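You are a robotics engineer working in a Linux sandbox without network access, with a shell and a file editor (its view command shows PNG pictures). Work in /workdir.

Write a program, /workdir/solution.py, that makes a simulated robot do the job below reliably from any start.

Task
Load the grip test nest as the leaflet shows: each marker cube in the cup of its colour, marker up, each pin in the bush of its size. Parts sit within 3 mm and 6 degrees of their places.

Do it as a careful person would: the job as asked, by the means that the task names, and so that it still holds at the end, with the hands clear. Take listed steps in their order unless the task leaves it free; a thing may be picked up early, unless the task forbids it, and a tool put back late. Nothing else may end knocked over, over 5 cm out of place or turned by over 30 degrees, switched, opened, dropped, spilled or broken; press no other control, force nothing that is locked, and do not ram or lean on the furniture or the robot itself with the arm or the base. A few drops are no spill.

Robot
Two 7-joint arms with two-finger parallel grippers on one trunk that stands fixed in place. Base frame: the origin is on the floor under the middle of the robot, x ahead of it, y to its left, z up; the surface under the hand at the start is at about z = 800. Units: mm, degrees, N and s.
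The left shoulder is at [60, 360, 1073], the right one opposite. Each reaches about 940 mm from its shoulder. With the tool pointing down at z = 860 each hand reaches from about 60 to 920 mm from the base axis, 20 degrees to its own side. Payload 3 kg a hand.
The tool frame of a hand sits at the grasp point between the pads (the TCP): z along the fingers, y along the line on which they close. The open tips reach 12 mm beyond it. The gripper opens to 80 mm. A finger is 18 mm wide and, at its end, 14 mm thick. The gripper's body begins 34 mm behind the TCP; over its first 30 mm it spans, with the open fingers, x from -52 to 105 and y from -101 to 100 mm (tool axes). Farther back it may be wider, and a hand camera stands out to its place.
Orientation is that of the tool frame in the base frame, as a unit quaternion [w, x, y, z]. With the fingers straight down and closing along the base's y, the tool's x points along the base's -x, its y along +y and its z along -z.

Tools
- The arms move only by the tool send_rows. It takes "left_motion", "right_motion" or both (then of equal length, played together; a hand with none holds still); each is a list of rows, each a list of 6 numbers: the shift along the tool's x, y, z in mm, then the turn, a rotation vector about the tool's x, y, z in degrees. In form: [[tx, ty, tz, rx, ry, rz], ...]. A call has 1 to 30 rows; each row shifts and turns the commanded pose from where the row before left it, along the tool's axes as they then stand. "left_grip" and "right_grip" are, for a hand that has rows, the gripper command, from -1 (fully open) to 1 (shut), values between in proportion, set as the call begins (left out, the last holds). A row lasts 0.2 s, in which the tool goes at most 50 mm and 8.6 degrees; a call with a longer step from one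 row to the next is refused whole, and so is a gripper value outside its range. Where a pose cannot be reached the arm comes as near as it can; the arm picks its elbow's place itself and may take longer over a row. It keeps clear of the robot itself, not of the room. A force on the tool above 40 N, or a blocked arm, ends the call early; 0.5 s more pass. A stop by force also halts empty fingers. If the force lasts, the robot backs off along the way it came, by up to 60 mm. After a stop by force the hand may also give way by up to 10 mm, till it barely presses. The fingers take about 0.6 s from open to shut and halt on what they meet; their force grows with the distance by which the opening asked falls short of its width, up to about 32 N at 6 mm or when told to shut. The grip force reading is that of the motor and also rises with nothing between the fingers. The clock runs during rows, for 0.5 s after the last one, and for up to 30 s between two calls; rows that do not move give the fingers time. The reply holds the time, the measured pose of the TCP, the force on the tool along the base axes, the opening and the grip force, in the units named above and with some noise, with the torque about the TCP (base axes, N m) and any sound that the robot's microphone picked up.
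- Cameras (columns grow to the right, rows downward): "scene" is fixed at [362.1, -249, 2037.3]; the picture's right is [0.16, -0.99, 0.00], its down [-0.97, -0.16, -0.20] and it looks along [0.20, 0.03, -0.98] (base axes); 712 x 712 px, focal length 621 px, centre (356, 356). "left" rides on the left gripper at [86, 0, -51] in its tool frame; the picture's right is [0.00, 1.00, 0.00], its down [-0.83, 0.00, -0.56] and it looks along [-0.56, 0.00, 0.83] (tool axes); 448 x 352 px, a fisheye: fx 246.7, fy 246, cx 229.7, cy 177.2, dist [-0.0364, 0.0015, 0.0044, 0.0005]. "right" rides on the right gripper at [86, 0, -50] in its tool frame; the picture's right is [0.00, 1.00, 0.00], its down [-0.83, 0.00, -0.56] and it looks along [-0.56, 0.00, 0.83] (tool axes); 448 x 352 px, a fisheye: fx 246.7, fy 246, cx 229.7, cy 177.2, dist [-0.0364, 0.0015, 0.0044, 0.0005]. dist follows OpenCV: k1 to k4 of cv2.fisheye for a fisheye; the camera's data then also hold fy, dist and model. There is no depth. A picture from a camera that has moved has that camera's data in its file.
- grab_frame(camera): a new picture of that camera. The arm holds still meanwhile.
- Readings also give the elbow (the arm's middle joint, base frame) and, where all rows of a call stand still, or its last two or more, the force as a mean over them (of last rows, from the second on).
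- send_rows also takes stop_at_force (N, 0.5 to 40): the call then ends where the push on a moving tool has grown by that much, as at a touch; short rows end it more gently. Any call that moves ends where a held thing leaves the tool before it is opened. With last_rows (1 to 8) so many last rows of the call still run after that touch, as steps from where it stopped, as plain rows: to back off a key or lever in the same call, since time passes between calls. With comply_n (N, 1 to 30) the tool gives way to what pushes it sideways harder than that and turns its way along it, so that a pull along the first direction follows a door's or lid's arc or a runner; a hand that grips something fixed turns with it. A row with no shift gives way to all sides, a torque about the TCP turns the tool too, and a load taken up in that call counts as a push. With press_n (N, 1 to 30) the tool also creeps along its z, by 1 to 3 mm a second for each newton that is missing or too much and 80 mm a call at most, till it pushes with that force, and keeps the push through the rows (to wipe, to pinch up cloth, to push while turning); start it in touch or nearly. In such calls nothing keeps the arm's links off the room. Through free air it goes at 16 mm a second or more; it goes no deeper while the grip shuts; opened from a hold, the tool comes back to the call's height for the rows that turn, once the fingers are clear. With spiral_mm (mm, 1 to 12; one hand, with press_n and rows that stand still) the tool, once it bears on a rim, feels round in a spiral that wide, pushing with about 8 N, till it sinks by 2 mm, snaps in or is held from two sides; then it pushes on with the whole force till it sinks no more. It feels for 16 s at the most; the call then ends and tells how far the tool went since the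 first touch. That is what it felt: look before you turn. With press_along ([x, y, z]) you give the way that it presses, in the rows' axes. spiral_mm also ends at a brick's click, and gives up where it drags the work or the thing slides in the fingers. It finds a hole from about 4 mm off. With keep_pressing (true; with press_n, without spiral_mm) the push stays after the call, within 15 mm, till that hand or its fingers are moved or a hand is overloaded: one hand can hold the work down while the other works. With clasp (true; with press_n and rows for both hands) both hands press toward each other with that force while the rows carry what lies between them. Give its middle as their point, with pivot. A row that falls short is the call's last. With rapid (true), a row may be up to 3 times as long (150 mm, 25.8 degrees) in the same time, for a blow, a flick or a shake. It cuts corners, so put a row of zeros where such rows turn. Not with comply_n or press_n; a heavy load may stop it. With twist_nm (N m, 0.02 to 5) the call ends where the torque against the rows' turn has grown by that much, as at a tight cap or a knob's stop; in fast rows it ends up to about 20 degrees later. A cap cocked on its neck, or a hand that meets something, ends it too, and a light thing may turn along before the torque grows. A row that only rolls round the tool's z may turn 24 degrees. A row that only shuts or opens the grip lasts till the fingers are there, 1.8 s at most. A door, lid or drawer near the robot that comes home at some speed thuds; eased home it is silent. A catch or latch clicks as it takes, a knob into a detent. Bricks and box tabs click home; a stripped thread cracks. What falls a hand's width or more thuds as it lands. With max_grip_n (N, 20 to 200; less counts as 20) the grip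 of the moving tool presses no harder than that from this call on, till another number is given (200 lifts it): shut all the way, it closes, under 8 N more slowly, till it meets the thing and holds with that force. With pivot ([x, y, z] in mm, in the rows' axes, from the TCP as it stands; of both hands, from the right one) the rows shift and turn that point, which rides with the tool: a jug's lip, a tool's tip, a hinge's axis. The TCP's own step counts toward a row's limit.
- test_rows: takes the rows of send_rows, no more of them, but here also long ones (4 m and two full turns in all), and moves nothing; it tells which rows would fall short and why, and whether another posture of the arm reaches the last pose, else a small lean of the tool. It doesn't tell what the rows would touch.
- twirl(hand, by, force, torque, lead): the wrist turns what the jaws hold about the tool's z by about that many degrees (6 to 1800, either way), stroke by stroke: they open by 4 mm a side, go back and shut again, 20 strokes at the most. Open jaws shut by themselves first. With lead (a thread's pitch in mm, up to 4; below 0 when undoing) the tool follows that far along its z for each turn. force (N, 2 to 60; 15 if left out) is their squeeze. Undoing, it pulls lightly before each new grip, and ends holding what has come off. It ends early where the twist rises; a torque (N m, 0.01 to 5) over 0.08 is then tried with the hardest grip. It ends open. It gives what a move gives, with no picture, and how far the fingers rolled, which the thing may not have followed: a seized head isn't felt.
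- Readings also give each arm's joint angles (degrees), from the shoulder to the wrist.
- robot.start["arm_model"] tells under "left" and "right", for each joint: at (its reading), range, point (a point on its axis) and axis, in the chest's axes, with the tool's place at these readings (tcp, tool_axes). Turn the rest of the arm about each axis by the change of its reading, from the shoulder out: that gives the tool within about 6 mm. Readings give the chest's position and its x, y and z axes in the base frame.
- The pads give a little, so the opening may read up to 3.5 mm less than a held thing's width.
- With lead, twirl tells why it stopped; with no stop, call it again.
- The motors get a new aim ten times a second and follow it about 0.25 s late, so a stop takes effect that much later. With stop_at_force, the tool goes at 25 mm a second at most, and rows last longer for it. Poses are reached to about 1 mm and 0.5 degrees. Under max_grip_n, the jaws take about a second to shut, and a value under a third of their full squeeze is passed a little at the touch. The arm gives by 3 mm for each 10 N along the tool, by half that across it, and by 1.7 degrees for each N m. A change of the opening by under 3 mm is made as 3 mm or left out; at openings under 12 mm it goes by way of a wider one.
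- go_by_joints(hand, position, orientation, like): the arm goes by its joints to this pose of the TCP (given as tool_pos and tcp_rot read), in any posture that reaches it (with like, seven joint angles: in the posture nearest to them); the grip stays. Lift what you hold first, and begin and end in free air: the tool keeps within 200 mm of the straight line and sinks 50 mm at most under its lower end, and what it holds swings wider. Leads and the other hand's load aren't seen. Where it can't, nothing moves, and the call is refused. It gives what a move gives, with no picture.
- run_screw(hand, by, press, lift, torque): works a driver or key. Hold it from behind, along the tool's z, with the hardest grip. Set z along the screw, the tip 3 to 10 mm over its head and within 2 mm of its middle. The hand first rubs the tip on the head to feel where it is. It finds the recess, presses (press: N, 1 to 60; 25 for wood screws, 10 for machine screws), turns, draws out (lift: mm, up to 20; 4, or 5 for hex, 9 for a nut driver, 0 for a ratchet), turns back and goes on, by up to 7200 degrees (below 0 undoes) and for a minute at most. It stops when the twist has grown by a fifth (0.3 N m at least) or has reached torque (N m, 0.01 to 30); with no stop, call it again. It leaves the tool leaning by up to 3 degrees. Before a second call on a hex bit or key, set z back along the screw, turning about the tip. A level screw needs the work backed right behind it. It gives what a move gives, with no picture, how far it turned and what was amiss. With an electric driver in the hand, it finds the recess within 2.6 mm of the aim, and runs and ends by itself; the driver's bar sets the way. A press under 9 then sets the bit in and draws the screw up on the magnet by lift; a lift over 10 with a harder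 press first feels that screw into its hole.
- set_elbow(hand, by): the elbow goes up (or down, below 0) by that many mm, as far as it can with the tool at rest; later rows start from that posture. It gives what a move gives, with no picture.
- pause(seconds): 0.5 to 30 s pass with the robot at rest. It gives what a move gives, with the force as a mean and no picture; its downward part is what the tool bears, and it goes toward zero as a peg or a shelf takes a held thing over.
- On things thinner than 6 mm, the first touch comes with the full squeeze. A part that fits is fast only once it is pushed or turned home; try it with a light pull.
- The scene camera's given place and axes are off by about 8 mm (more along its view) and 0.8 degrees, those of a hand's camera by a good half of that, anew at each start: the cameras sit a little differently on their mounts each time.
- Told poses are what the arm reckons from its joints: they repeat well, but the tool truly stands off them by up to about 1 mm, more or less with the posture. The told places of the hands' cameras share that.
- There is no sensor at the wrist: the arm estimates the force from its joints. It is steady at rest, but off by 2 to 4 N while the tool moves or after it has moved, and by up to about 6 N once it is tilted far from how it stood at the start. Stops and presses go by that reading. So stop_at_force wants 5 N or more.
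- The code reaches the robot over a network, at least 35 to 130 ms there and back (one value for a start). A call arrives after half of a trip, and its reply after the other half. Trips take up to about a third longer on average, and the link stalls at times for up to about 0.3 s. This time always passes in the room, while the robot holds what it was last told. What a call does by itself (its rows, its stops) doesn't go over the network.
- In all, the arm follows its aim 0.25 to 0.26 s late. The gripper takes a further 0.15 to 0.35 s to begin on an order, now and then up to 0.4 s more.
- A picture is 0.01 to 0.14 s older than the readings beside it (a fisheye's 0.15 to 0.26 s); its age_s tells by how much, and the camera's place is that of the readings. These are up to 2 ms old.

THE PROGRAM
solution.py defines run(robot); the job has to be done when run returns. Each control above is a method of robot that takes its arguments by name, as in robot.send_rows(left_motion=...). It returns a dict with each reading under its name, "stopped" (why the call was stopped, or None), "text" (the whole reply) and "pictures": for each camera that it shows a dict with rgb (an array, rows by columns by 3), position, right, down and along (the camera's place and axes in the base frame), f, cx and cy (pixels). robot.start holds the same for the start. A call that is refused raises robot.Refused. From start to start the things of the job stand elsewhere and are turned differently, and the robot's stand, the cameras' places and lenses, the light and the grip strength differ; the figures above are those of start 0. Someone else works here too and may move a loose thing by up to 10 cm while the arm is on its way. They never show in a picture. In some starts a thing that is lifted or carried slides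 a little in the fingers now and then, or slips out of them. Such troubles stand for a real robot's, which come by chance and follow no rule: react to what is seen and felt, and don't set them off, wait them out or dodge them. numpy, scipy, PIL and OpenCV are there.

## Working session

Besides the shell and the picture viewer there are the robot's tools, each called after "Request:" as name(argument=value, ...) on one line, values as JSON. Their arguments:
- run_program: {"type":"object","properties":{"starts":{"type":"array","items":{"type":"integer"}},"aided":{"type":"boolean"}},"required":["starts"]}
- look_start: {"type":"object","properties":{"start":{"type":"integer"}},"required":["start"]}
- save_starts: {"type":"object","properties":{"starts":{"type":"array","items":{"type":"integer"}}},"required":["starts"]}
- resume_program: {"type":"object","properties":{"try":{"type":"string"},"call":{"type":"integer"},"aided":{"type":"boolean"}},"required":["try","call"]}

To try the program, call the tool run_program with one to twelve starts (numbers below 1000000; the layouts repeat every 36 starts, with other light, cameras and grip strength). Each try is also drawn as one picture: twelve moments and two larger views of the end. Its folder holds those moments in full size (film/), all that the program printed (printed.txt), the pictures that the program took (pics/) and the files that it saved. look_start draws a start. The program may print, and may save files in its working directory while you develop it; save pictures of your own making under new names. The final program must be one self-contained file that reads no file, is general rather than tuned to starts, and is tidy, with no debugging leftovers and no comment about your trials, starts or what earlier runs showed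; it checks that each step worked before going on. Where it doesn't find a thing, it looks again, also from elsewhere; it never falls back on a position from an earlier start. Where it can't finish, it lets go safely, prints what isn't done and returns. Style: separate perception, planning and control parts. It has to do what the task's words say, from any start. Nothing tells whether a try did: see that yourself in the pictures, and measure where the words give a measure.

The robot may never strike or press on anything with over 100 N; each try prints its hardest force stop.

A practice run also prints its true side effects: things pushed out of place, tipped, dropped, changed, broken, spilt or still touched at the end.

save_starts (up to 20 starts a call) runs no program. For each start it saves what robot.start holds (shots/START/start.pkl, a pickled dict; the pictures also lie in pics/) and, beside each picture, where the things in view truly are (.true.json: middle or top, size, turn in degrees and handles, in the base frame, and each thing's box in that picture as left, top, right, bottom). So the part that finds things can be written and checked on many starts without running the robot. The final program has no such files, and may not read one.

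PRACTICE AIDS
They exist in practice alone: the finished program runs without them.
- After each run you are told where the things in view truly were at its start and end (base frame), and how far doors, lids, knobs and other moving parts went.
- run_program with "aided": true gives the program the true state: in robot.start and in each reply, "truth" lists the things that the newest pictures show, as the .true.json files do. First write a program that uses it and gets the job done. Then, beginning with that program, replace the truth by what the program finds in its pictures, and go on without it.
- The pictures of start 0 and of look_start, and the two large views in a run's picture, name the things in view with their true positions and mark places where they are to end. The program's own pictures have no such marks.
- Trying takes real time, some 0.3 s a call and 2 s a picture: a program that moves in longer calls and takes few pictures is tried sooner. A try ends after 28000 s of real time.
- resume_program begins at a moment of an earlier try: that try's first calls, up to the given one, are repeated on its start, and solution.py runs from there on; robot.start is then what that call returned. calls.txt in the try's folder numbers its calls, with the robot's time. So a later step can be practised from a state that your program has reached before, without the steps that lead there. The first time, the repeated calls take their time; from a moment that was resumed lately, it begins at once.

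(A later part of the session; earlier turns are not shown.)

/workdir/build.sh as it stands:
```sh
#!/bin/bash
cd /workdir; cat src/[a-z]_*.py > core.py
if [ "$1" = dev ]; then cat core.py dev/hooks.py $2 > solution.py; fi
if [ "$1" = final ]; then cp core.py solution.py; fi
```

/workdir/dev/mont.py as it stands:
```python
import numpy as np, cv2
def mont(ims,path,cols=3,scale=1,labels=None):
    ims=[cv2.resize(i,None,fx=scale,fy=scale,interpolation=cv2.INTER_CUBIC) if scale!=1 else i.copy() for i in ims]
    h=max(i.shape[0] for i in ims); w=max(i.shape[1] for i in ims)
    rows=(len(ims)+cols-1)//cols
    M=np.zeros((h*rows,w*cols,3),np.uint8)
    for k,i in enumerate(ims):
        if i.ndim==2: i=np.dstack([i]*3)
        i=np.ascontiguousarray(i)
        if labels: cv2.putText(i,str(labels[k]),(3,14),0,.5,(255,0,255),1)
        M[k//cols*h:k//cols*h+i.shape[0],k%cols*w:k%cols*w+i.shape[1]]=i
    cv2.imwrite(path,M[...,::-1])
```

```bash
cd /workdir && cat src/e_world.py
```

```text
# ---- What is known about the bench ----

CLEAR_FIT, FAIR_FIT, FAINT_FIT = 0.72, 0.5, 0.38  # merits
TOLERANCE = (3.0, 6.0)


def within(misfit, limits):
    return misfit[0] <= limits[0] and misfit[1] <= limits[1]


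def search_stances(part):
    """Rotations in which a loose part may have come to rest: the level ones, then leaning ones."""
    if isinstance(part, Cube):
        return [turn(Z, np.arange(0, 90, 15)),
                [turn(Z, way) @ turn(X, tilt) @ turn(Z, yaw)
                 for way in range(0, 360, 45) for tilt in (18, 36) for yaw in (0, 30, 60)]]
    return [[np.eye(3), *turn(Z, np.arange(0, 180, 15)) @ turn(X, 90)],
            [turn(Z, way) @ turn(X, tilt) for way in range(0, 360, 24) for tilt in (25, 50, 72)]]


def levelled(part, place):
    """The pose, made exactly level if it nearly is."""
    axes = rot(place).T
    if isinstance(part, Cube):
        axis = axes[np.abs(axes[:, 2]).argmax()]
    else:
        axis = axes[2] if abs(axes[2, 2]) > 0.7 else unit(Z - axes[2, 2] * axes[2])
    axis = axis * np.sign(axis[2])
    return pose(pos(place), turn_onto(axis, Z) @ rot(place)) if angle_between(axis, Z) < 4.0 else place


class World:
    """The things on the bench, kept up to date from pictures."""

    def __init__(self):
        self.bench, self.nest, self.rack, self.block = Bench(), Nest(), Rack(), PinBlock()
        self.parts = [Cube(name) if name in MARKERS else Pin(name) for name in ORDER]
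        self.things = [self.bench, self.nest, self.rack, self.block, *self.parts]
        for part in self.parts:
            part.holder = self.rack if part.name in Rack.POCKETS else self.block if isinstance(part, Pin) else None

    def contents(self, holder):
        return [part for part in self.parts if part.holder is holder]

    def solids(self, *without):
        return Boxes.join(thing.solid.placed(thing.pose) for thing in self.things
                          if thing.pose is not None and thing not in without)

    def obstacles(self, *without):
        return TABLE + self.solids(*without)

    def stowed(self, holder):
        """The holder's contents, each with its pose in the holder's axes."""
        return [(part, holder.slot(part) if part.pose is None or holder.pose is None
                 else inverse(holder.pose) @ part.pose) for part in self.contents(holder)]

    def put(self, thing, place):
        """Notes a thing's pose; what it holds goes with it."""
        for part, slot in self.stowed(thing):
            self.put(part, place @ slot)
        thing.pose, thing.whereabouts = place, pos(place)

    def set_holder(self, part, holder):
        part.holder = holder
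        self.nest.filled = {seated.name for seated in self.contents(self.nest)}

    def forget(self, part):
        part.pose = None
        self.set_holder(part, None)

    def guesses(self, thing, view):
        """Rough poses of a thing from one whole picture."""
        if thing is self.bench:
            return level_markers(view, thing.marker, TABLE_Z)
        if thing is self.block:
            return block_guesses(view, thing, self.contents(thing))
        if thing in (self.nest, self.rack):
            found = [nest_guess(view, thing)] if thing is self.nest else []
            for part, slot in self.stowed(thing):
                if isinstance(part, Cube):
                    top = slot @ pose(part.HALF * Z)
                    found += [marker @ inverse(top)
                              for marker in level_markers(view, part.marker, TABLE_Z + pos(top)[2])]
            return found
        if isinstance(thing, Cube):
            centre = TABLE_Z + thing.HALF if thing.pose is None else pos(thing.pose)[2]
            return [shifted(marker, -thing.HALF * Z)
                    for marker in level_markers(view, thing.marker, centre + thing.HALF)]
        return []

    def at_rest(self, thing):
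        """A thing's last pose, set level and to its proper height where that is known."""
        if thing in self.parts and thing.holder is None:
            return thing.pose
        height = pos(thing.holder.slot(thing))[2] if thing.holder else 0.0
        return flat(*pos(thing.pose)[:2], TABLE_Z + height, yaw_of(thing.pose))

    def sighting(self, thing, views, play=TRACK):
        """The best fit of a thing, near its last pose or else anywhere; None if there is none."""
        contents = self.stowed(thing)
        model = Group(thing, contents, with_edges=thing is self.block) if contents else thing
        best = None
        if thing.pose is not None:
            others = self.solids(thing, *self.contents(thing))
            tries = (fit(model, self.at_rest(thing), views, others, play, windows) for windows in (FINE, COARSE))
            best = max(tries, key=merit)
        if merit(best) < CLEAR_FIT or isinstance(thing, Cube):
            guesses = [guess for view in views for guess in self.guesses(thing, view)]
            fresh = best_fit(model, guesses, views, Boxes(), np.maximum(play, ON_LEVEL))
            if merit(fresh) > max(merit(best) + 0.05, FAIR_FIT):
                best = fresh
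        return best if merit(best) > FAINT_FIT else None

    def see(self, thing, views, play=TRACK):
        """Brings a thing up to date, its holder first; False if the views don't show it."""
        if thing.holder:
            self.see(thing.holder, views, play)
        found = self.sighting(thing, views, play)
        if found is None:
            return False
        self.put(thing, found.pose)
        holder = thing.holder
        if holder and holder.pose is not None and thing.misfit(thing.pose, holder.pose @ holder.slot(thing))[0] > 8:
            self.set_holder(thing, None)
        return True

    def glance(self, view):
        """From a distant view, notes the things that are new or have clearly moved."""
        for thing in (self.bench, self.nest, self.rack, self.block):
            found = self.sighting(thing, [view], ON_LEVEL)
            if found and (thing.pose is None or not within(apart(found.pose, thing.pose), (6.0, 3.0))):
                self.put(thing, found.pose)

    def dropped(self, part, spot, axes):
        """The part with these axes, let down at a spot till it touches."""
        places = pose(spot * (1, 1, 0) + np.arange(TABLE_Z + 130.0, TABLE_Z, -2.0)[:, None] * Z, axes)
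        touching = part.solid.clearance(places, self.obstacles(part), 5.0) < -1.5
        return places[max(touching.argmax() - 1, 0) if touching.any() else -1]

    def discover(self, part, views, spot):
        """Looks for a loose part near a spot, however it may stand, lie or lean."""
        others, best = self.solids(part), None
        if isinstance(part, Cube):
            guesses = [marker @ pose(-part.HALF * Z) for view in views for marker in free_markers(view, part.marker)]
            best = best_fit(part, guesses, views, others, ANY_WAY)
        body = Die(part.name) if isinstance(part, Cube) else part
        offsets = [(0, 0, 0), (12, 0, 0), (-12, 0, 0), (0, 12, 0), (0, -12, 0)]
        for stances in search_stances(part):
            if merit(best) < CLEAR_FIT:
                guesses = [self.dropped(part, spot + offset, axes) for axes in stances for offset in offsets]
                best = max(best, best_fit(body, guesses, views, others, ANY_WAY, 6), key=merit)
        if merit(best) < FAIR_FIT:
            return False
        place = with_marker(part, best.pose, views, others) if isinstance(part, Cube) else best.pose
        self.put(part, fit(part, levelled(part, place), views, others, TRACK, FINE).pose)
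        self.set_holder(part, self.nest if self.is_seated(part) else None)
        return True

    def is_seated(self, part):
        return part.pose is not None and within(part.misfit(part.pose, self.nest.seat(part)), TOLERANCE)

    def calibrate_hand(self, things, views):
        """Finds how a hand's camera sits from several views of these things, which stand level."""
        mount, lead = views[0].mount, things[0]
        sightings = [self.sighting(lead, [view], UPRIGHT) for view in views]
        if None in sightings:
            return False
        # Each view has the thing off its true place by the same shift in the camera's axes.
        terms = np.concatenate([np.c_[X, Y, -rot(view.camera)] for view in views])
        seen = np.concatenate([pos(found.pose) - pos(lead.pose)[2] * Z for found in sightings])
        solution = np.linalg.lstsq(terms, seen, rcond=None)[0]
        if np.abs(terms @ solution - seen).max() > 5.0:
            return False
        mount.offset = mount.offset @ pose(solution[2:])
        whole = lead.holder or lead
        self.put(whole, shifted(whole.pose, np.r_[solution[:2] - pos(lead.pose)[:2], 0.0]))
        things = [thing for thing in things if self.see(thing, views, ON_LEVEL)]
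        if not things:
            return False
        results = fit_together([(thing, thing.pose) for thing in things], views, self.solids(*things),
                               freedom(lift=0.3, tilt=0.05), (3.0, *FINE), mount)
        for thing, result in zip(things, results):
            self.put(thing, result.pose)
        return merit(results[0]) > FAIR_FIT

    def calibrate_scene(self, view, known):
        """Finds how the fixed camera sits from things that the hands' cameras have measured."""
        found = self.sighting(known[0], [view], ON_LEVEL)
        if found:
            view.mount.offset = view.mount.offset @ pose((pos(known[0].pose) - pos(found.pose)) @ rot(view.camera))
            fit_together([(thing, thing.pose) for thing in known], [view], Boxes(),
                         freedom(0.3, 0.3, 0.01, 0.05), COARSE[1:], view.mount)


# The play of a held part along and about the tool's axes.  A pin shows little of its distance.
HELD = {Cube: np.array([1.0, 1.0, 1.0, 0.4, 0.5, 0.4]), Pin: np.array([0.1, 1.0, 0.1, 0.3, 0.03, 0.3])}
SLID = np.array([15.0, 1.0, 15.0, 0.4, 25.0, 0.4])


def clamped(part, grip):
    """A part's pose in the tool's axes once the pads have centred and squared it."""
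    axes = rot(grip).T
    if isinstance(part, Cube):
        normal = axes[np.abs(axes[:, 1]).argmax()]
        squaring = turn_onto(normal, np.sign(normal[1]) * Y)
    else:
        squaring = turn_onto(axes[2], unit(axes[2] * (1, 0, 1)))
    return pose(pos(grip) * (1, 0, 1), squaring @ rot(grip))


def see_held(part, grip, view):
    """The part's pose in the tool's axes, also where it has slid or swung between the pads."""
    axes = rot(view.tool)
    steady = fit(part, view.tool @ grip, [view], Boxes(), HELD[type(part)], FINE, axes)
    down = unit(-axes[2] * (1, 0, 1))
    moves = [pose(slide * down + sideways * np.cross(down, Y), turn(Y, swing))
             for slide in (-5, 0, 5, 10) for sideways, swing in ((0, 0), (-4, 0), (4, 0), (0, -12), (0, 12))]
    slid = best_fit(part, [view.tool @ move @ grip for move in moves], [view], Boxes(), SLID, axes=axes)
    best = slid if merit(slid) > max(merit(steady) + 0.08, FAIR_FIT) else steady
    return inverse(view.tool) @ best.pose if merit(best) > FAINT_FIT else grip
```

```bash
cd /workdir && cat src/f_plan.py
```

```text
# ======================================================================================
# Planning
# ======================================================================================

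HANDS = ("right", "left")
SHOULDERS = {"right": np.array([60.0, -360.0, 1073.0]), "left": np.array([60.0, 360.0, 1073.0])}
PARKED = {"right": pose((320.0, -620.0, 1120.0), tool_rotation(-30.0)),
          "left": pose((320.0, 620.0, 1120.0), tool_rotation(30.0))}
PARKED_JOINTS = [-18.0, -37.0, -23.0, 144.0, -14.0, 72.0, -2.0]
MIRROR = np.diag([1.0, -1.0, 1.0, 1.0])  # the left arm is the mirror image of the right
UPPER_ARM, FOREARM, HAND = np.array([[82.5, 0, 316.0], [-82.5, 0, 384.0], [-88.0, 0, 207.0]])
STRAIGHT_ELBOW = 26.76
WRIST_RANGES = np.array([[-164.0, 164.0], [-33.0, 179.0], [-209.0, 119.0]])
FINGER_GAP = 6.0  # between a part and each open finger
LOOSE_HEIGHT = 80.0  # of the tallest thing that is loose on the bench
REGRASP_COST, FLIP_COST = 10.0, 15.0


def posture(hand, tools):
    """For each tool pose, the easiest posture with the elbow up.

    Returns the degrees of room to its nearest limit (below 0 out of reach) and its last joint.
    """
    tools = MIRROR @ tools @ MIRROR if hand == "left" else tools
    q7 = np.arange(WRIST_RANGES[2, 0] + 4, WRIST_RANGES[2, 1], 5.0)
    flange = rot(tools)[:, None] @ turn(Z, -q7)
    reach = pos(tools)[:, None] - flange @ HAND - SHOULDERS["right"]
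    a, b = np.linalg.norm(UPPER_ARM), np.linalg.norm(FOREARM)
    bend = np.degrees(np.arccos(np.clip((np.sum(reach ** 2, -1) - a * a - b * b) / (2 * a * b), -1, 1)))
    q4 = STRAIGHT_ELBOW + bend
    from_elbow = turn(Y, -q4) @ UPPER_ARM + FOREARM
    from_flange = np.einsum("nkij,nki->nkj", flange, reach)
    cosine = from_elbow[..., 2] / np.hypot(from_flange[..., 0], from_flange[..., 2])
    spread = np.multiply.outer((1, -1), np.arccos(np.clip(cosine, -1, 1)))
    q6 = wrap(np.degrees(spread - np.arctan2(from_flange[..., 0], from_flange[..., 2])))
    turned = (turn(Y, q6) @ from_flange[..., None])[..., 0]
    q5 = wrap(bearing(from_elbow) - bearing(turned))
    elbow = flange @ turn(Y, -q6) @ turn(Z, -q5) @ turn(Y, -q4) @ UPPER_ARM
    swivel = angle_between(unit(np.cross(reach, elbow)), unit(np.cross(reach, Z)))
    limits = [bend - 10.0, 174.0 - q4, 65.0 - swivel, np.where(np.abs(cosine) < 1, 180.0, -1.0)]
    for angle, (low, high) in zip((q5, q6, q7), WRIST_RANGES):
        limits += [angle - low, high - angle]
    room = functools.reduce(np.minimum, limits)
    ease = np.concatenate(np.minimum(room, 20.0) - 0.05 * swivel, axis=1)
    best = ease.argmax(1)
    return np.concatenate(room, axis=1)[np.arange(len(best)), best], np.tile(q7, 2)[best]


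def strain(hand, tools, body, obstacles, gap=5.0):
    """A cost for how near each tool pose is to the arm's limits and to things; inf if too near."""
    cost = np.full(len(tools), np.inf)
    near = np.linalg.norm(pos(tools) - HAND[2] * rot(tools)[..., 2] - SHOULDERS[hand], axis=1) < 810
    if near.any():
        room, last_joint = posture(hand, tools[near])
        cost[near] = np.where(room > 3, (np.maximum(20 - room, 0) / 6) ** 2 + np.abs(last_joint) / 150, np.inf)
    usable = np.isfinite(cost)
    if usable.any():
        clear = body.clearance(tools[usable], obstacles, 2 * gap) / gap
        cost[usable] += np.where(clear > 0.15, 8 * np.maximum(1 - clear, 0) + (2 - clear) / 2, np.inf)
    return cost


def cheapest(costs, extra):
    """The index and the total of the cheapest option; extra(indices) adds the costly part."""
    order = np.argsort(costs)[:np.isfinite(costs).sum()]
    best, total = None, np.inf
    for start in range(0, len(order), 200):
        batch = order[start:start + 200]
        if costs[batch[0]] >= total:
            break
        totals = costs[batch] + extra(batch)
        if totals.min() < total:
            best, total = batch[totals.argmin()], totals.min()
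    return best, total


def lean(tools):
    return angle_between(rot(tools)[..., 2], -Z)


def way_out(tool):
    """The direction nearest to up in which the open fingers slide off a part."""
    closing = rot(tool)[:, 1]
    return unit(Z - closing[2] * closing)


def open_for(part):
    return part.width + 2 * FINGER_GAP


def holds(part):
    """Ways to hold a part: closing directions, points in it with their costs, and pitches."""
    centre, axes = pos(part.pose), rot(part.pose).T
    if isinstance(part, Cube):
        points = [(centre + lift * Z, cost) for lift, cost in ((11.0, 0.0), (14.0, 3.0), (5.0, 0.5))]
        return np.r_[axes, -axes], points, (0, -10, 10, -20, 20, -28, -33, 30, 40, 45, 50, 55, 60)
    axis = axes[2] * np.copysign(1.0, axes[2, 2])
    side = unit(np.cross(axis, Z)) if axis[2] < 0.99 else axes[0]
    closing = turn(axis, np.arange(0, 360, 15)) @ side
    if axis[2] > 0.8:
        return closing, [(centre + 14.0 * axis, 0.0), (centre + 20.0 * axis, 2.0)], (0, -12, -22, -32, 15, 30)
    points = [(centre + along * axis + lift * Z, lift / 5 + abs(along) / 30)
              for along in (0.0, -14.0, 14.0) for lift in (0.0, 4.0, 6.0, 8.0, 10.0)]
    return closing[::12], points, (0, -12, -22, -26, -30, 15, 30)


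def grasps(part):
    """Tool poses in which the fingers can take the part, with a cost for each."""
    closings, points, pitches = holds(part)
    tools, costs = [], []
    for closing, (point, cost), pitch in itertools.product(closings, points, pitches):
        if abs(closing[2]) < 0.72:
            down = unit(closing[2] * closing - Z)
            axes = np.c_[np.cross(closing, down), closing, down] @ turn(Y, pitch)
            for short in (0.0, 9.0) if pitch >= 40 else (0.0,):
                tools.append(pose(point - short * unit(axes[:, 2] * (1, 1, 0)), axes))
                costs.append(cost + short / 6)
    tools = np.array(tools)
    return tools, costs + lean(tools) / 15


def seat_options(world, part, grips):
    """Poses of the part in its seat: the grip's index, the pose and a cost for each."""
    seats = world.nest.seat(part)[None]
    if isinstance(part, Pin):
        ends = np.array([np.eye(3), turn(X, 180)])[:, None]
        seats = seats @ pose(rotation=turn(Z, np.arange(0, 360, 15)) @ ends).reshape(-1, 4, 4)
    index, which = np.divmod(np.arange(len(grips) * len(seats)), len(seats))
    tilt = lean(seats[which] @ inverse(grips)[index])
    return index, seats[which], np.where(tilt < (40 if isinstance(part, Pin) else 68), tilt / 30, np.inf)


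def free_spots(world, part, hand, origin):
    """A few bare places on the bench within easy reach of both this hand and the right one."""
    grid = level_grid((600.0, -100.0), 500.0, 20.0, TABLE_Z + 5.0).reshape(-1, 3)
    on_top = world.bench.TOP.placed(world.bench.pose)
    inland = (on_top.halves[0] - np.abs(on_top.local(grid)[0]))[:, :2].min(1)
    bare = np.minimum(world.solids(part).distance(grid), inland - 20.0)
    cost = np.where(bare > 45.0, np.maximum(120.0 - bare, 0.0) / 25, np.inf)
    for side in {hand, "right"}:
        radius = np.linalg.norm((grid - SHOULDERS[side])[:, :2], axis=1)
        cost += np.maximum(np.abs(radius - 550.0) - 130.0, 0.0) / 25
    for end in (origin, pos(world.nest.seat(part))):
        cost += np.linalg.norm(grid - end, axis=1) / 300
    spots = []
    while len(spots) < 3 and np.isfinite(cost.min()):
        spots.append((grid[cost.argmin()] - 5.0 * Z, cost.min()))
        cost[np.linalg.norm(grid - grid[cost.argmin()], axis=1) < 90.0] = np.inf
    return [(spot, value - spots[0][1]) for spot, value in spots]


def rest_cost(world, part, places):
    """How much work is left once the part rests on the bench at these poses."""
    axis = rot(places)[:, :, 2]
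    flips = 1 - np.round(axis[:, 2] if isinstance(part, Cube) else np.abs(axis[:, 2]))
    # A quarter turn of the wrist brings up the side that faces the shoulder.
    facing = np.abs(wrap(bearing(axis) - bearing(SHOULDERS["right"] - pos(places))))
    if isinstance(part, Cube):
        askew = np.abs(wrap(yaw_of(places) - yaw_of(world.nest.seat(part))))
        awkward = np.select([flips == 0, flips == 1], [askew / 90, facing / 20])
    else:
        awkward = flips * np.minimum(facing, 180 - facing) / 20
    return REGRASP_COST + FLIP_COST * flips + awkward


def rest_options(world, part, grips, spots):
    """Poses of the part on the bare bench: the grip's index, the pose and a cost for each."""
    indices, places, costs = [], [], []
    for index, grip in enumerate(grips):
        if isinstance(part, Cube):
            stances = [(axis, part.HALF) for axis in rot(grip).T]
        else:
            stances = [(rot(grip)[:, 2], part.HALF), (unit(np.cross(rot(grip)[:, 2], Y)), part.radius)]
        for (axis, height), (spot, cost) in itertools.product(stances, spots):
            up = axis * -np.sign(axis[2])
            tilt = angle_between(up, -Z)
            if tilt < 69:
                tools = turn(Z, np.arange(0, 360, 20)) @ TOOL_DOWN @ turn_onto(up, -Z)
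                places.append(pose(spot + height * Z, tools @ rot(grip)))
                indices += [index] * len(tools)
                costs += [cost + tilt / 30] * len(tools)
    places = np.reshape(places, (-1, 4, 4))
    return np.array(indices, int), places, costs + rest_cost(world, part, places)


# One carry: the hand, the part's pose in the tool's axes, its next pose, and whether that is its seat.
Transfer = namedtuple("Transfer", "hand grip target seated cost")


def plan_place(world, part, hand, grips, costs, origin, to_seat=True):
    """The best place for the part in any of these grips: its seat, or else a rest on the bench."""
    body, obstacles = gripper(open_for(part)), world.obstacles(part)
    best = Transfer(hand, None, None, False, np.inf)
    for seated in (True, False) if to_seat else (False,):
        if seated:
            index, places, extra = seat_options(world, part, grips)
        elif best.cost > costs.min() + REGRASP_COST:
            index, places, extra = rest_options(world, part, grips, free_spots(world, part, hand, origin))
        else:
            break
        tools = places @ inverse(grips)[index]
        choice, total = cheapest(costs[index] + extra,
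                                 lambda batch: strain(hand, tools[batch], body, obstacles))
        if total < best.cost:
            best = Transfer(hand, grips[index[choice]], places[choice], seated, total)
    return best if np.isfinite(best.cost) else None


def plan_transfer(world, part, failed=()):
    """The best next carry for a part at rest, but not by a (hand, tool pose) that has failed."""
    tools, own_costs = grasps(part)
    plans = []
    for hand in HANDS:
        costs = own_costs + strain(hand, tools, gripper(open_for(part)), world.obstacles(part))
        for side, tool in failed:
            alike = np.einsum("nij,ij->n", rot(tools), rot(tool)) > 1 + 2 * np.cos(np.radians(9.0))
            costs += 20.0 * (side == hand) * alike * (np.linalg.norm(pos(tools) - pos(tool), axis=1) < 30)
        usable = np.isfinite(costs)
        if usable.any():
            plans.append(plan_place(world, part, hand, inverse(tools[usable]) @ part.pose,
                                    costs[usable], pos(part.pose)))
    return min(filter(None, plans), key=lambda plan: plan.cost, default=None)


def plan_view(world, hand, target, heading, distance):
    """A tool pose that shows the target, from about that many degrees off the arm's direction."""
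    offset, pitch, farther = (grid.ravel() for grid in np.meshgrid(
        np.arange(-90, 91, 15), (0, -12, -24, 15), (0, 50, 100, 170, 250)))
    axes = tool_rotation(bearing(target - SHOULDERS[hand]) + heading + offset, pitch)
    tools = pose(target - axes @ pos(CAMERA) - (distance + farther)[:, None] * (axes @ rot(CAMERA)[:, 2]), axes)
    body, obstacles = gripper(80.0), world.obstacles()
    choice, _ = cheapest(np.abs(offset) / 15 + np.abs(pitch) / 12 + farther / 50,
                         lambda batch: strain(hand, tools[batch], body, obstacles, gap=40.0))
    return None if choice is None else tools[choice]


def plan_path(hand, start, last_joint, goal, body, obstacles, margin):
    """Poses from start to goal, or to above it, that clear the obstacles and suit the wrist."""
    first, last = tool_angles(rot(start)), tool_angles(rot(goal))
    swing = wrap(bearing(pos(goal) - SHOULDERS[hand]) - bearing(pos(start) - SHOULDERS[hand]))
    swing -= (1 if hand == "right" else -1) * (posture(hand, goal[None])[1][0] - last_joint)
    last[0] = first[0] + swing + wrap(last[0] - first[0] - swing)
    count = int(max(apart(start, goal)[0] / 18.0, np.linalg.norm(last - first) / 4.0)) + 2
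    path = pose(np.linspace(pos(start), pos(goal), count), tool_rotation(*np.linspace(first, last, count).T))
    close = np.ones(count, bool)
    while close.any():
        close[close] = body.clearance(path[close], obstacles, margin) < margin
        path[close, 2, 3] += 6.0
    heights = path[:, 2, 3]
    heights = np.minimum(np.maximum.accumulate(heights), np.maximum.accumulate(heights[::-1])[::-1])
    path[:, 2, 3] = (heights - 12.0 * np.abs(np.subtract.outer(range(count), range(count)))).max(1)
    return path


def keep_out(world, carrying):
    """Room in which a thing may stand by now, if someone has moved it since the last look."""
    if not carrying:
        return TABLE.placed(pose(LOOSE_HEIGHT * Z))
    x, y, _ = np.add(Nest.PLATE, 90.0)
    return Boxes.span((-x, x), (-y, y), (0, LOOSE_HEIGHT if world.nest.filled else 54.0), world.nest.pose)


def rows_along(poses, step, turn_step=7.5):
    """Rows for send_rows that follow the poses, speeding up and slowing down at the ends."""
    turns = Rotation.from_matrix(rot(poses))
    spans = np.maximum(np.linalg.norm(np.diff(pos(poses), axis=0), axis=1) / step,
                       np.degrees((turns[:-1].inv() * turns[1:]).magnitude()) / turn_step)
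    marks = np.r_[0.0, np.cumsum(spans + 1e-6)]
    count = int(marks[-1] + 2.7)
    paces = np.minimum(np.minimum(np.arange(count), np.arange(count)[::-1]) / 3 + 0.45, 1.0)
    stops = np.minimum(np.r_[0.0, np.cumsum(paces)] / paces.sum() * marks[-1], marks[-1])
    track = pose(np.transpose([np.interp(stops, marks, axis) for axis in pos(poses).T]),
                 Slerp(marks, turns)(stops).as_matrix())
    steps = inverse(track[:-1]) @ track[1:]
    return np.c_[pos(steps), to_rotvec(rot(steps))].tolist()
```

```bash
cd /workdir && cat src/g_control.py dev/hooks.py dev/util.py dev/sub.py
```

```text
# ======================================================================================
# Control
# ======================================================================================

STILL = [[0.0] * 6]
ROWS_PER_CALL = 30
TOUCH_FORCE = 7.0
ATTEMPTS = 20  # carries and setbacks for one part


class Setback(Exception):
    """A step did not work, but the job can go on from a fresh look."""


class Missing(Exception):
    """A thing is nowhere to be seen."""


class Arm:
    """One arm with its gripper and camera, and the part that it holds."""

    def __init__(self, robot, hand):
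        self.robot, self.hand, self.mount = robot, hand, Mount()
        self.part = self.grip = None
        self.caution = 0.0  # added to the room that its paths leave
        self.note(robot.start)
        self.tool_from_camera = inverse(View(robot.start["pictures"][hand], self.mount).told) @ self.tool

    def note(self, reply):
        w, x, y, z = reply[f"{self.hand}_tcp_rot"]
        self.tool = pose(reply[f"{self.hand}_tool_pos"], Rotation.from_quat((x, y, z, w)).as_matrix())
        self.opening = reply[f"{self.hand}_width"]
        self.joints = np.array(reply[f"{self.hand}_joint angles"])

    def call(self, control, **arguments):
        try:
            return getattr(self.robot, control)(**arguments)
        except self.robot.Refused as refusal:
            raise Setback(f"the robot refused {control}: {refusal}") from refusal

    def look(self):
        picture = self.call("grab_frame", camera=self.hand)["pictures"][self.hand]
        return View(picture, self.mount, self.tool_from_camera, self.opening)

    def send(self, rows, opening=None, **options):
        """Plays the rows and returns why they were stopped, if they were."""
        if opening is not None:
            options[f"{self.hand}_grip"] = 1.0 - opening / 40.0
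        for first in range(0, len(rows), ROWS_PER_CALL):
            reply = self.call("send_rows", **{f"{self.hand}_motion": rows[first:first + ROWS_PER_CALL]}, **options)
            self.note(reply)
            if self.part and self.opening < self.part.width - 4.5:
                self.part.whereabouts = pos(self.tool)
                self.part = self.grip = None
                raise Setback("it slipped out of the fingers")
            if reply["stopped"]:
                return reply["stopped"]
        return None

    def follow(self, poses, step, opening=None):
        """Goes through the poses in free air."""
        stopped = self.send(rows_along(np.array([self.tool, *poses]), step) + STILL, opening)
        if stopped:
            self.caution += 25.0
            self.send(STILL * 3)
            raise Setback(stopped)
        if not within(apart(self.tool, poses[-1]), (8.0, 4.0)):
            raise Setback(f"the {self.hand} arm fell short of its aim")

    def travel(self, goal, world, opening=None):
        """Goes over everything on the bench to the goal, or to as low above it as is safe."""
        body = gripper(max(self.opening, opening or 0.0))
        if self.part:
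            body += self.part.solid.placed(self.grip)
        path = plan_path(self.hand, self.tool, self.joints[-1], goal, body,
                         world.obstacles() + keep_out(world, self.part),
                         self.caution + (16.0 if self.part else 24.0))
        trial = rows_along(np.array([self.tool, *path]), 120.0, 25.0)[:ROWS_PER_CALL]
        if "fall short" in self.call("test_rows", **{f"{self.hand}_motion": trial})["text"]:
            raise Setback(f"the way is out of the {self.hand} arm's reach")
        self.follow(path, 30.0 if self.part else 45.0, opening)

    def park(self, world):
        """Goes out of the way, and brings back an elbow that has wandered."""
        home = PARKED[self.hand]
        if apart(self.tool, home)[0] > 20.0:
            self.travel(home, world)
        if np.abs(self.joints - PARKED_JOINTS).max() > 6.0:
            x, y, z, w = Rotation.from_matrix(rot(home)).as_quat().tolist()
            self.note(self.call("go_by_joints", hand=self.hand, position=pos(home).tolist(),
                                orientation=[w, x, y, z], like=PARKED_JOINTS))

    def settle(self, goal):
        """Goes straight to a near goal, closely."""
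        for _ in range(2):
            if not within(apart(self.tool, goal), (0.3, 0.3)):
                self.follow([goal], 20.0)

    def feel_toward(self, goal):
        """Goes slowly toward the goal till it touches something."""
        self.send(rows_along(np.array([self.tool, goal]), 3.5), stop_at_force=TOUCH_FORCE)

    def feel_for_hole(self):
        self.send(STILL * 3, press_n=10.0, spiral_mm=3.0, press_along=(-rot(self.tool)[2]).tolist())

    def height_over(self, goal):
        return pos(self.tool)[2] - pos(goal)[2]

    def rise(self, height):
        self.follow([shifted(self.tool, height * way_out(self.tool))], 18.0)

    def take(self, part, place, grasp):
        """Lowers the open fingers round the part at that place, grips it and lifts it."""
        self.settle(shifted(grasp, 28.0 * way_out(grasp)))
        self.feel_toward(grasp)
        if self.height_over(grasp) > 3.0:
            self.rise(36.0)
            raise Setback("the fingers met something on the way down")
        grip = clamped(part, inverse(self.tool) @ place)
        self.send(STILL * 6, opening=0.0)
        if not -4.0 < self.opening - part.width < 2.0:
            self.let_go(part)
            raise Setback("the fingers did not close on it squarely")
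        self.part, self.grip = part, grip
        self.rise(36.0)

    def let_go(self, part):
        self.part = self.grip = None
        self.send(STILL * 4, opening=open_for(part))
        self.rise(65.0)


class Job:
    """Surveys the bench, loads the parts one by one and checks the result."""

    def __init__(self, robot):
        self.robot, self.world, self.scene_mount = robot, World(), Mount()
        self.arms = {hand: Arm(robot, hand) for hand in HANDS}
        self.failed_grasps = []
        self.earlier_overview = None

    # ---- Looking ----

    def make_way_for(self, hand):
        """Parks the empty arms, all but the one named."""
        for arm in self.arms.values():
            if arm.hand != hand and not arm.part:
                arm.park(self.world)

    def overview(self):
        """A picture of the whole bench with the arms out of the way."""
        self.make_way_for(None)
        view = View(self.robot.grab_frame(camera="scene")["pictures"]["scene"], self.scene_mount)
        self.world.glance(view)
        return view

    def holding_arm(self):
        return next((arm for arm in self.arms.values() if arm.part), None)

    def look_round(self, target, headings=(-60, 0, 60), distance=230.0, hand=None):
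        """Views of a point from several sides, by the given hand or else the nearer one."""
        nearer = min(HANDS, key=lambda side: np.linalg.norm(target - SHOULDERS[side]))
        arm, views = self.holding_arm() or self.arms[hand or nearer], []
        self.make_way_for(arm.hand)
        for heading in headings:
            vantage = plan_view(self.world, arm.hand, target, heading, distance)
            if vantage is not None:
                arm.travel(vantage, self.world)
                views.append(arm.look())
        return views

    def survey(self):
        world = self.world
        overview = self.overview()
        racked = world.contents(world.rack)
        for hand, things in (("right", [world.nest]), ("left", racked)):
            for _ in range(3):
                middle = np.mean([pos(thing.pose) for thing in things], axis=0)
                if world.calibrate_hand(things, self.look_round(middle, (-50, 0, 50), 260.0, hand)):
                    break
                overview = self.overview()
        world.calibrate_scene(overview, [world.nest, *racked])
        for thing in (world.bench, world.rack, world.block, world.parts[0]):
            world.see(thing, [overview], ON_LEVEL)

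    def find(self, part):
        overview = self.overview()
        spots = changed_spots(overview, self.earlier_overview, TABLE_Z + 18.0)
        spots.sort(key=lambda spot: np.linalg.norm(spot - part.whereabouts))
        for spot in spots[:4] + [part.whereabouts * (1, 1, 0) + (TABLE_Z + 18.0) * Z]:
            if self.world.discover(part, self.look_round(spot), spot):
                return
        raise Missing(f"{part.name} was not found")

    # ---- Loading ----

    def fetch(self, part):
        """Picks the part up, after a look from just above it."""
        world = self.world
        for _ in range(4):
            if part.pose is None:
                self.find(part)
            if part.holder is world.nest:
                return
            plan = plan_transfer(world, part, self.failed_grasps)
            if plan is None:
                world.forget(part)
                raise Setback("no hand can take it where it is")
            self.make_way_for(plan.hand)
            arm, expected = self.arms[plan.hand], part.pose
            grasp = expected @ inverse(plan.grip)
            try:
                arm.travel(shifted(grasp, 70.0 * way_out(grasp)), world, open_for(part))
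                if not world.see(part, [arm.look()]):
                    world.forget(part)
                elif within(part.misfit(part.pose, expected), (6.0, 6.0)):
                    place = part.pose
                    world.forget(part)
                    return arm.take(part, place, place @ inverse(plan.grip))
            except Setback:
                self.failed_grasps.append((plan.hand, grasp))
                raise
        raise Setback("it does not stay in one place")

    def aim(self, arm, plan, nest_at_planning):
        """Looks at the held part and the nest; returns the tool pose that puts the part in place."""
        view, world = arm.look(), self.world
        arm.grip = see_held(arm.part, arm.grip, view)
        target = plan.target
        if plan.seated:
            view.hand += arm.part.solid.grown(1.0).placed(view.tool @ arm.grip)
            if not world.see(world.nest, [view]):
                raise Setback("the nest is not in sight")
            target = world.nest.pose @ inverse(nest_at_planning) @ target
        return target @ inverse(arm.grip)

    def deliver(self, arm, to_seat=True):
        """Puts the held part into its seat or, where a new grip is needed, on the bench."""
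        world, part = self.world, arm.part
        for _ in range(4):
            plan = plan_place(world, part, arm.hand, arm.grip[None], np.zeros(1), pos(arm.tool), to_seat)
            if plan is None:
                raise Setback("there is no place for it")
            depth, nest = world.nest.depth(part) * plan.seated, world.nest.pose
            planned = plan.target @ inverse(arm.grip)
            arm.travel(shifted(planned, (depth + 20.0) * Z), world)
            goal = self.aim(arm, plan, nest)
            if within(apart(goal, planned), (10.0, 6.0)):
                break
        else:
            raise Setback("its place does not stay put")
        if plan.seated:
            arm.settle(shifted(goal, (depth + 8.0) * Z))
            goal = self.aim(arm, plan, nest)
        arm.settle(shifted(goal, (depth + 7.0) * Z))
        arm.feel_toward(shifted(goal, -5.0 * Z))
        slack = max(depth / 2, 5.0)
        if plan.seated and isinstance(part, Pin) and arm.height_over(goal) > slack:
            arm.feel_for_hole()
        if arm.height_over(goal) > slack:
            arm.rise(25.0)
            raise Setback("it did not go all the way down")
        world.put(part, goal @ arm.grip)
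        world.set_holder(part, world.nest if plan.seated else None)
        arm.let_go(part)
        if plan.seated:
            self.check(part, [arm.look()])

    def check(self, part, views):
        """Takes the part for loaded only if the views show it in its seat."""
        if not (self.world.see(part, views, SEATED) and self.world.is_seated(part)):
            self.world.forget(part)

    def load(self, part):
        self.failed_grasps = []
        self.earlier_overview = self.overview()
        for _ in range(ATTEMPTS):
            try:
                if self.holding_arm():
                    self.deliver(self.holding_arm())
                else:
                    self.fetch(part)
            except Setback as setback:
                print(f"{part.name}: {setback}")
            except Missing as missing:
                print(missing)
                return
            if part.holder is self.world.nest:
                return

    def run(self):
        self.survey()
        for part in self.world.parts:
            self.load(part)
        views = self.look_round(pos(self.world.nest.pose) + 40.0 * Z, (-40, 40), hand="right")
        for part in self.world.contents(self.world.nest):
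            self.check(part, views)
        self.make_way_for(None)
        print("not done:", [part.name for part in self.world.parts if part.holder is not self.world.nest])


def run(robot):
    Job(robot).run()


# ---------------- development hooks ----------------
import pickle as _pk, time as _time, traceback as _tb, sys as _sys
np.set_printoptions(suppress=True, precision=2, linewidth=170)
_LOG = []
def _log(*a):
    s = ' '.join(str(x) for x in a); _LOG.append(s)
    if _ECHO: print(s)
_ECHO = False
def _d(T): return '%s y%.1f t%.1f' % (pos(T), yaw_of(T), angle_between(rot(T)[:, 2], Z))
class _Rec:
    def __init__(s, robot): s._r = robot; s.start = robot.start; s.Refused = robot.Refused; s.calls = []; s.pics = 0
    def __getattr__(s, name):
        def call(**k):
            try: r = getattr(s._r, name)(**k)
            except s.Refused as e:
                s.calls.append((name, k, str(e))); _log('REFUSED', name, e); raise
            s.calls.append((name, k, r)); n = len(s.calls)
            if name == 'grab_frame': _log('#%d' % n, 'pic', k['camera'])
            elif name == 'test_rows':
                if 'short' in r['text']: _log('#%d' % n, 'test', r['text'][:400])
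            else:
                h = 'left' if 'left_motion' in k or k.get('hand') == 'left' else 'right'; q = r[h + '_tcp_rot']
                _log('#%d' % n, '%.0fs' % r['clock'], h[0], len(k.get(h + '_motion', [])), r[h + '_tool_pos'], tool_angles(Rotation.from_quat([*q[1:], q[0]]).as_matrix()).round(1), 'w', r[h + '_width'], 'F', r[h + '_ft_force'], 'q', np.round(r[h + '_joint angles']).astype(int), [a for a in k if 'motion' not in a] or '', (r['stopped'] or '')[:60], r['text'][-300:] if 'spiral_mm' in k else '')
            return r
        return call
def _wrap(owner, name, after):
    f = owner[name] if isinstance(owner, dict) else getattr(owner, name)
    def g(*a, **k):
        before = getattr(a[1], 'pose', None) if len(a) > 1 else None
        t = _time.process_time(); r = f(*a, **k); after(r, _time.process_time() - t, before, *a, **k); return r
    if isinstance(owner, dict): owner[name] = g
    else: setattr(owner, name, g)
def _sight(r, t, before, w, thing, views, play=None):
    _log('   sight', thing.name, len(views), 'none' if r is None else '%s m%.2f n%.0f' % (_d(r.pose), merit(r), r.count), '' if r is None or before is None else 'd %s' % twist_between(before, r.pose), '%.1fs' % t)
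_wrap(World, 'sighting', _sight)
_wrap(World, 'calibrate_hand', lambda r, t, b, w, things, views: _log('   calib', r, twist_between(np.eye(4), views[0].mount.offset)))
_wrap(World, 'calibrate_scene', lambda r, t, b, w, view, known: _log('   calib scene', twist_between(np.eye(4), view.mount.offset)))
def _held(r, t, b, part, grip, view):
    f = fit(part, view.tool @ r, [view], Boxes(), SLID * 0.0001, (1.5,), rot(view.tool))
    _log('   held', part.name, pos(r), 'd', twist_between(grip, r), 'm%.2f n%.0f' % (merit(f), f.count), '%.1fs' % t)
_wrap(globals(), 'see_held', _held)
_wrap(globals(), 'plan_transfer', lambda r, t, b, w, part, *a: _log('PLAN', part.name, 'none' if r is None else '%s seat=%s cost %.1f' % (r.hand, r.seated, r.cost), '%.1fs' % t))
_wrap(Job, 'check', lambda r, t, b, j, part, views: _log('   CHECK', part.name, 'lost' if part.pose is None else np.array(part.misfit(part.pose, j.world.nest.seat(part)))))
_wrap(World, 'discover', lambda r, t, b, w, part, views, spot: _log('   DISCOVER', part.name, spot, r, _d(part.pose) if r else '', '%.1fs' % t))
_init = Setback.__init__
def _sb(s, *a): _init(s, *a); _log('SETBACK', *a)
Setback.__init__ = _sb
_run = run
def run(robot):
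    rec = _Rec(robot)
    try: _run(rec)
    except Exception: _log(_tb.format_exc()); print(_tb.format_exc()[-1500:])
    finally:
        if not _ECHO:
            open('log.txt', 'w').write('\n'.join(_LOG) + '\n'); _pk.dump((rec.start, rec.calls), open('rec.pkl', 'wb'))
import sys,pickle; sys.path.insert(0,'/workdir'); sys.path.insert(0,'/workdir/dev')
from core import *
from mont import mont
from truth import truth,start
np.set_printoptions(suppress=True,precision=2,linewidth=160)
def tool_of(r,h):
    q=r[h+'_tcp_rot']; return pose(r[h+'_tool_pos'],Rotation.from_quat([*q[1:],q[0]]).as_matrix())
def load(path,M):
    S=pickle.load(open(path,'rb'))
    return [View(s[2]['pictures'][s[1]],M[s[1]],*((inverse(View(s[2]['pictures'][s[1]],Mount()).told)@tool_of(s[3],s[1]),s[3][s[1]+'_width']) if s[1]!='scene' else ())) for s in S]
def mounts(): return {k:Mount() for k in ('left','right','scene')}
def draw(view,items,others=Boxes(),k=2,crop=None):
    im=cv2.resize(view.rgb,None,fx=k,fy=k,interpolation=cv2.INTER_CUBIC); allp=[]
    for t,p in items:
        rest=Boxes.join(u.solid.placed(q) for u,q in items if u is not t)
        g=visible_edges(t,p,view,others+rest); m=match_edges(view,g,1.5)
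        for q in view.project(g.points): cv2.circle(im,tuple(((q+.5)*k-.5).round().astype(int).tolist()),1,(255,0,255),-1); allp.append(q)
        for q in m.pixels: cv2.circle(im,tuple(((q+.5)*k-.5).round().astype(int).tolist()),1,(0,255,255),-1)
    if crop and allp:
        c=(np.mean(allp,0)*k).astype(int); x=int(np.clip(c[0]-crop//2,0,im.shape[1]-crop)); y=int(np.clip(c[1]-crop//2,0,im.shape[0]-crop)); im=im[y:y+crop,x:x+crop]
    return im
def desc(T): return '%s yaw %.2f tilt %.2f'%(pos(T),yaw_of(T),angle_between(rot(T)[:,2],Z))
def wire(im,view,boxes,k,col=(0,255,0)):
    for F,h in zip(boxes.frames,boxes.halves):
        for ax in range(3):
            i,j=[a for a in range(3) if a!=ax]
            for si in (1,-1):
                for sj in (1,-1):
                    P=np.zeros((30,3)); P[:,ax]=np.linspace(-h[ax],h[ax],30); P[:,i]=si*h[i]; P[:,j]=sj*h[j]
                    q=view.project(transform(F,P)); ok=view.within(q,0)
                    q=((q+.5)*k-.5).round().astype(int)
                    for a in range(29):
                        if ok[a] and ok[a+1]: cv2.line(im,tuple(q[a].tolist()),tuple(q[a+1].tolist()),col,1)
    return im
def big(view,k): return cv2.resize(view.rgb,None,fx=k,fy=k,interpolation=cv2.INTER_CUBIC)
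import glob,re
def run_dir(n): return glob.glob('/workdir/runs/%03d_*'%n)[0]
def load_rec(n):
    d=run_dir(n); S,C=pickle.load(open(d+'/rec.pkl','rb')); M=mounts(); cam=None
    for l in open(d+'/log.txt'):
        m=re.match(r'#\d+ pic (\w+)',l)
        if m: cam=m.group(1)
        m=re.match(r'\s+calib (\w+) \[(.*)\]',l)
        if m: M['scene' if m.group(1)=='scene' else cam].offset=nudged(np.eye(4),np.array(m.group(2).split(),float))
    tfc={h:inverse(View(S['pictures'][h],Mount()).told)@tool_of(S,h) for h in HANDS}; V={}; last=S
    for i,(name,k,r) in enumerate(C,1):
        if name=='grab_frame':
            c=k['camera']; V[i]=View(r['pictures'][c],M[c],*((tfc[c],last[c+'_width']) if c!='scene' else ())); V[i].cam=c
        elif isinstance(r,dict) and 'clock' in r: last=r
    return V,M
def sub(p,*pairs):
    p='/workdir/src/'+p; s=open(p).read()
    for a,b in pairs:
        assert s.count(a)==1,(p,s.count(a),a); s=s.replace(a,b)
    open(p,'w').write(s)
def between(p,a,b,new):
    p='/workdir/src/'+p; s=open(p).read(); i=s.index(a); j=s.index(b,i) if b else len(s)
    open(p,'w').write(s[:i]+new+s[j:])
```

```bash
cd /workdir && ./build.sh dev && python -c "import solution"
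```

```text
(no output)
```

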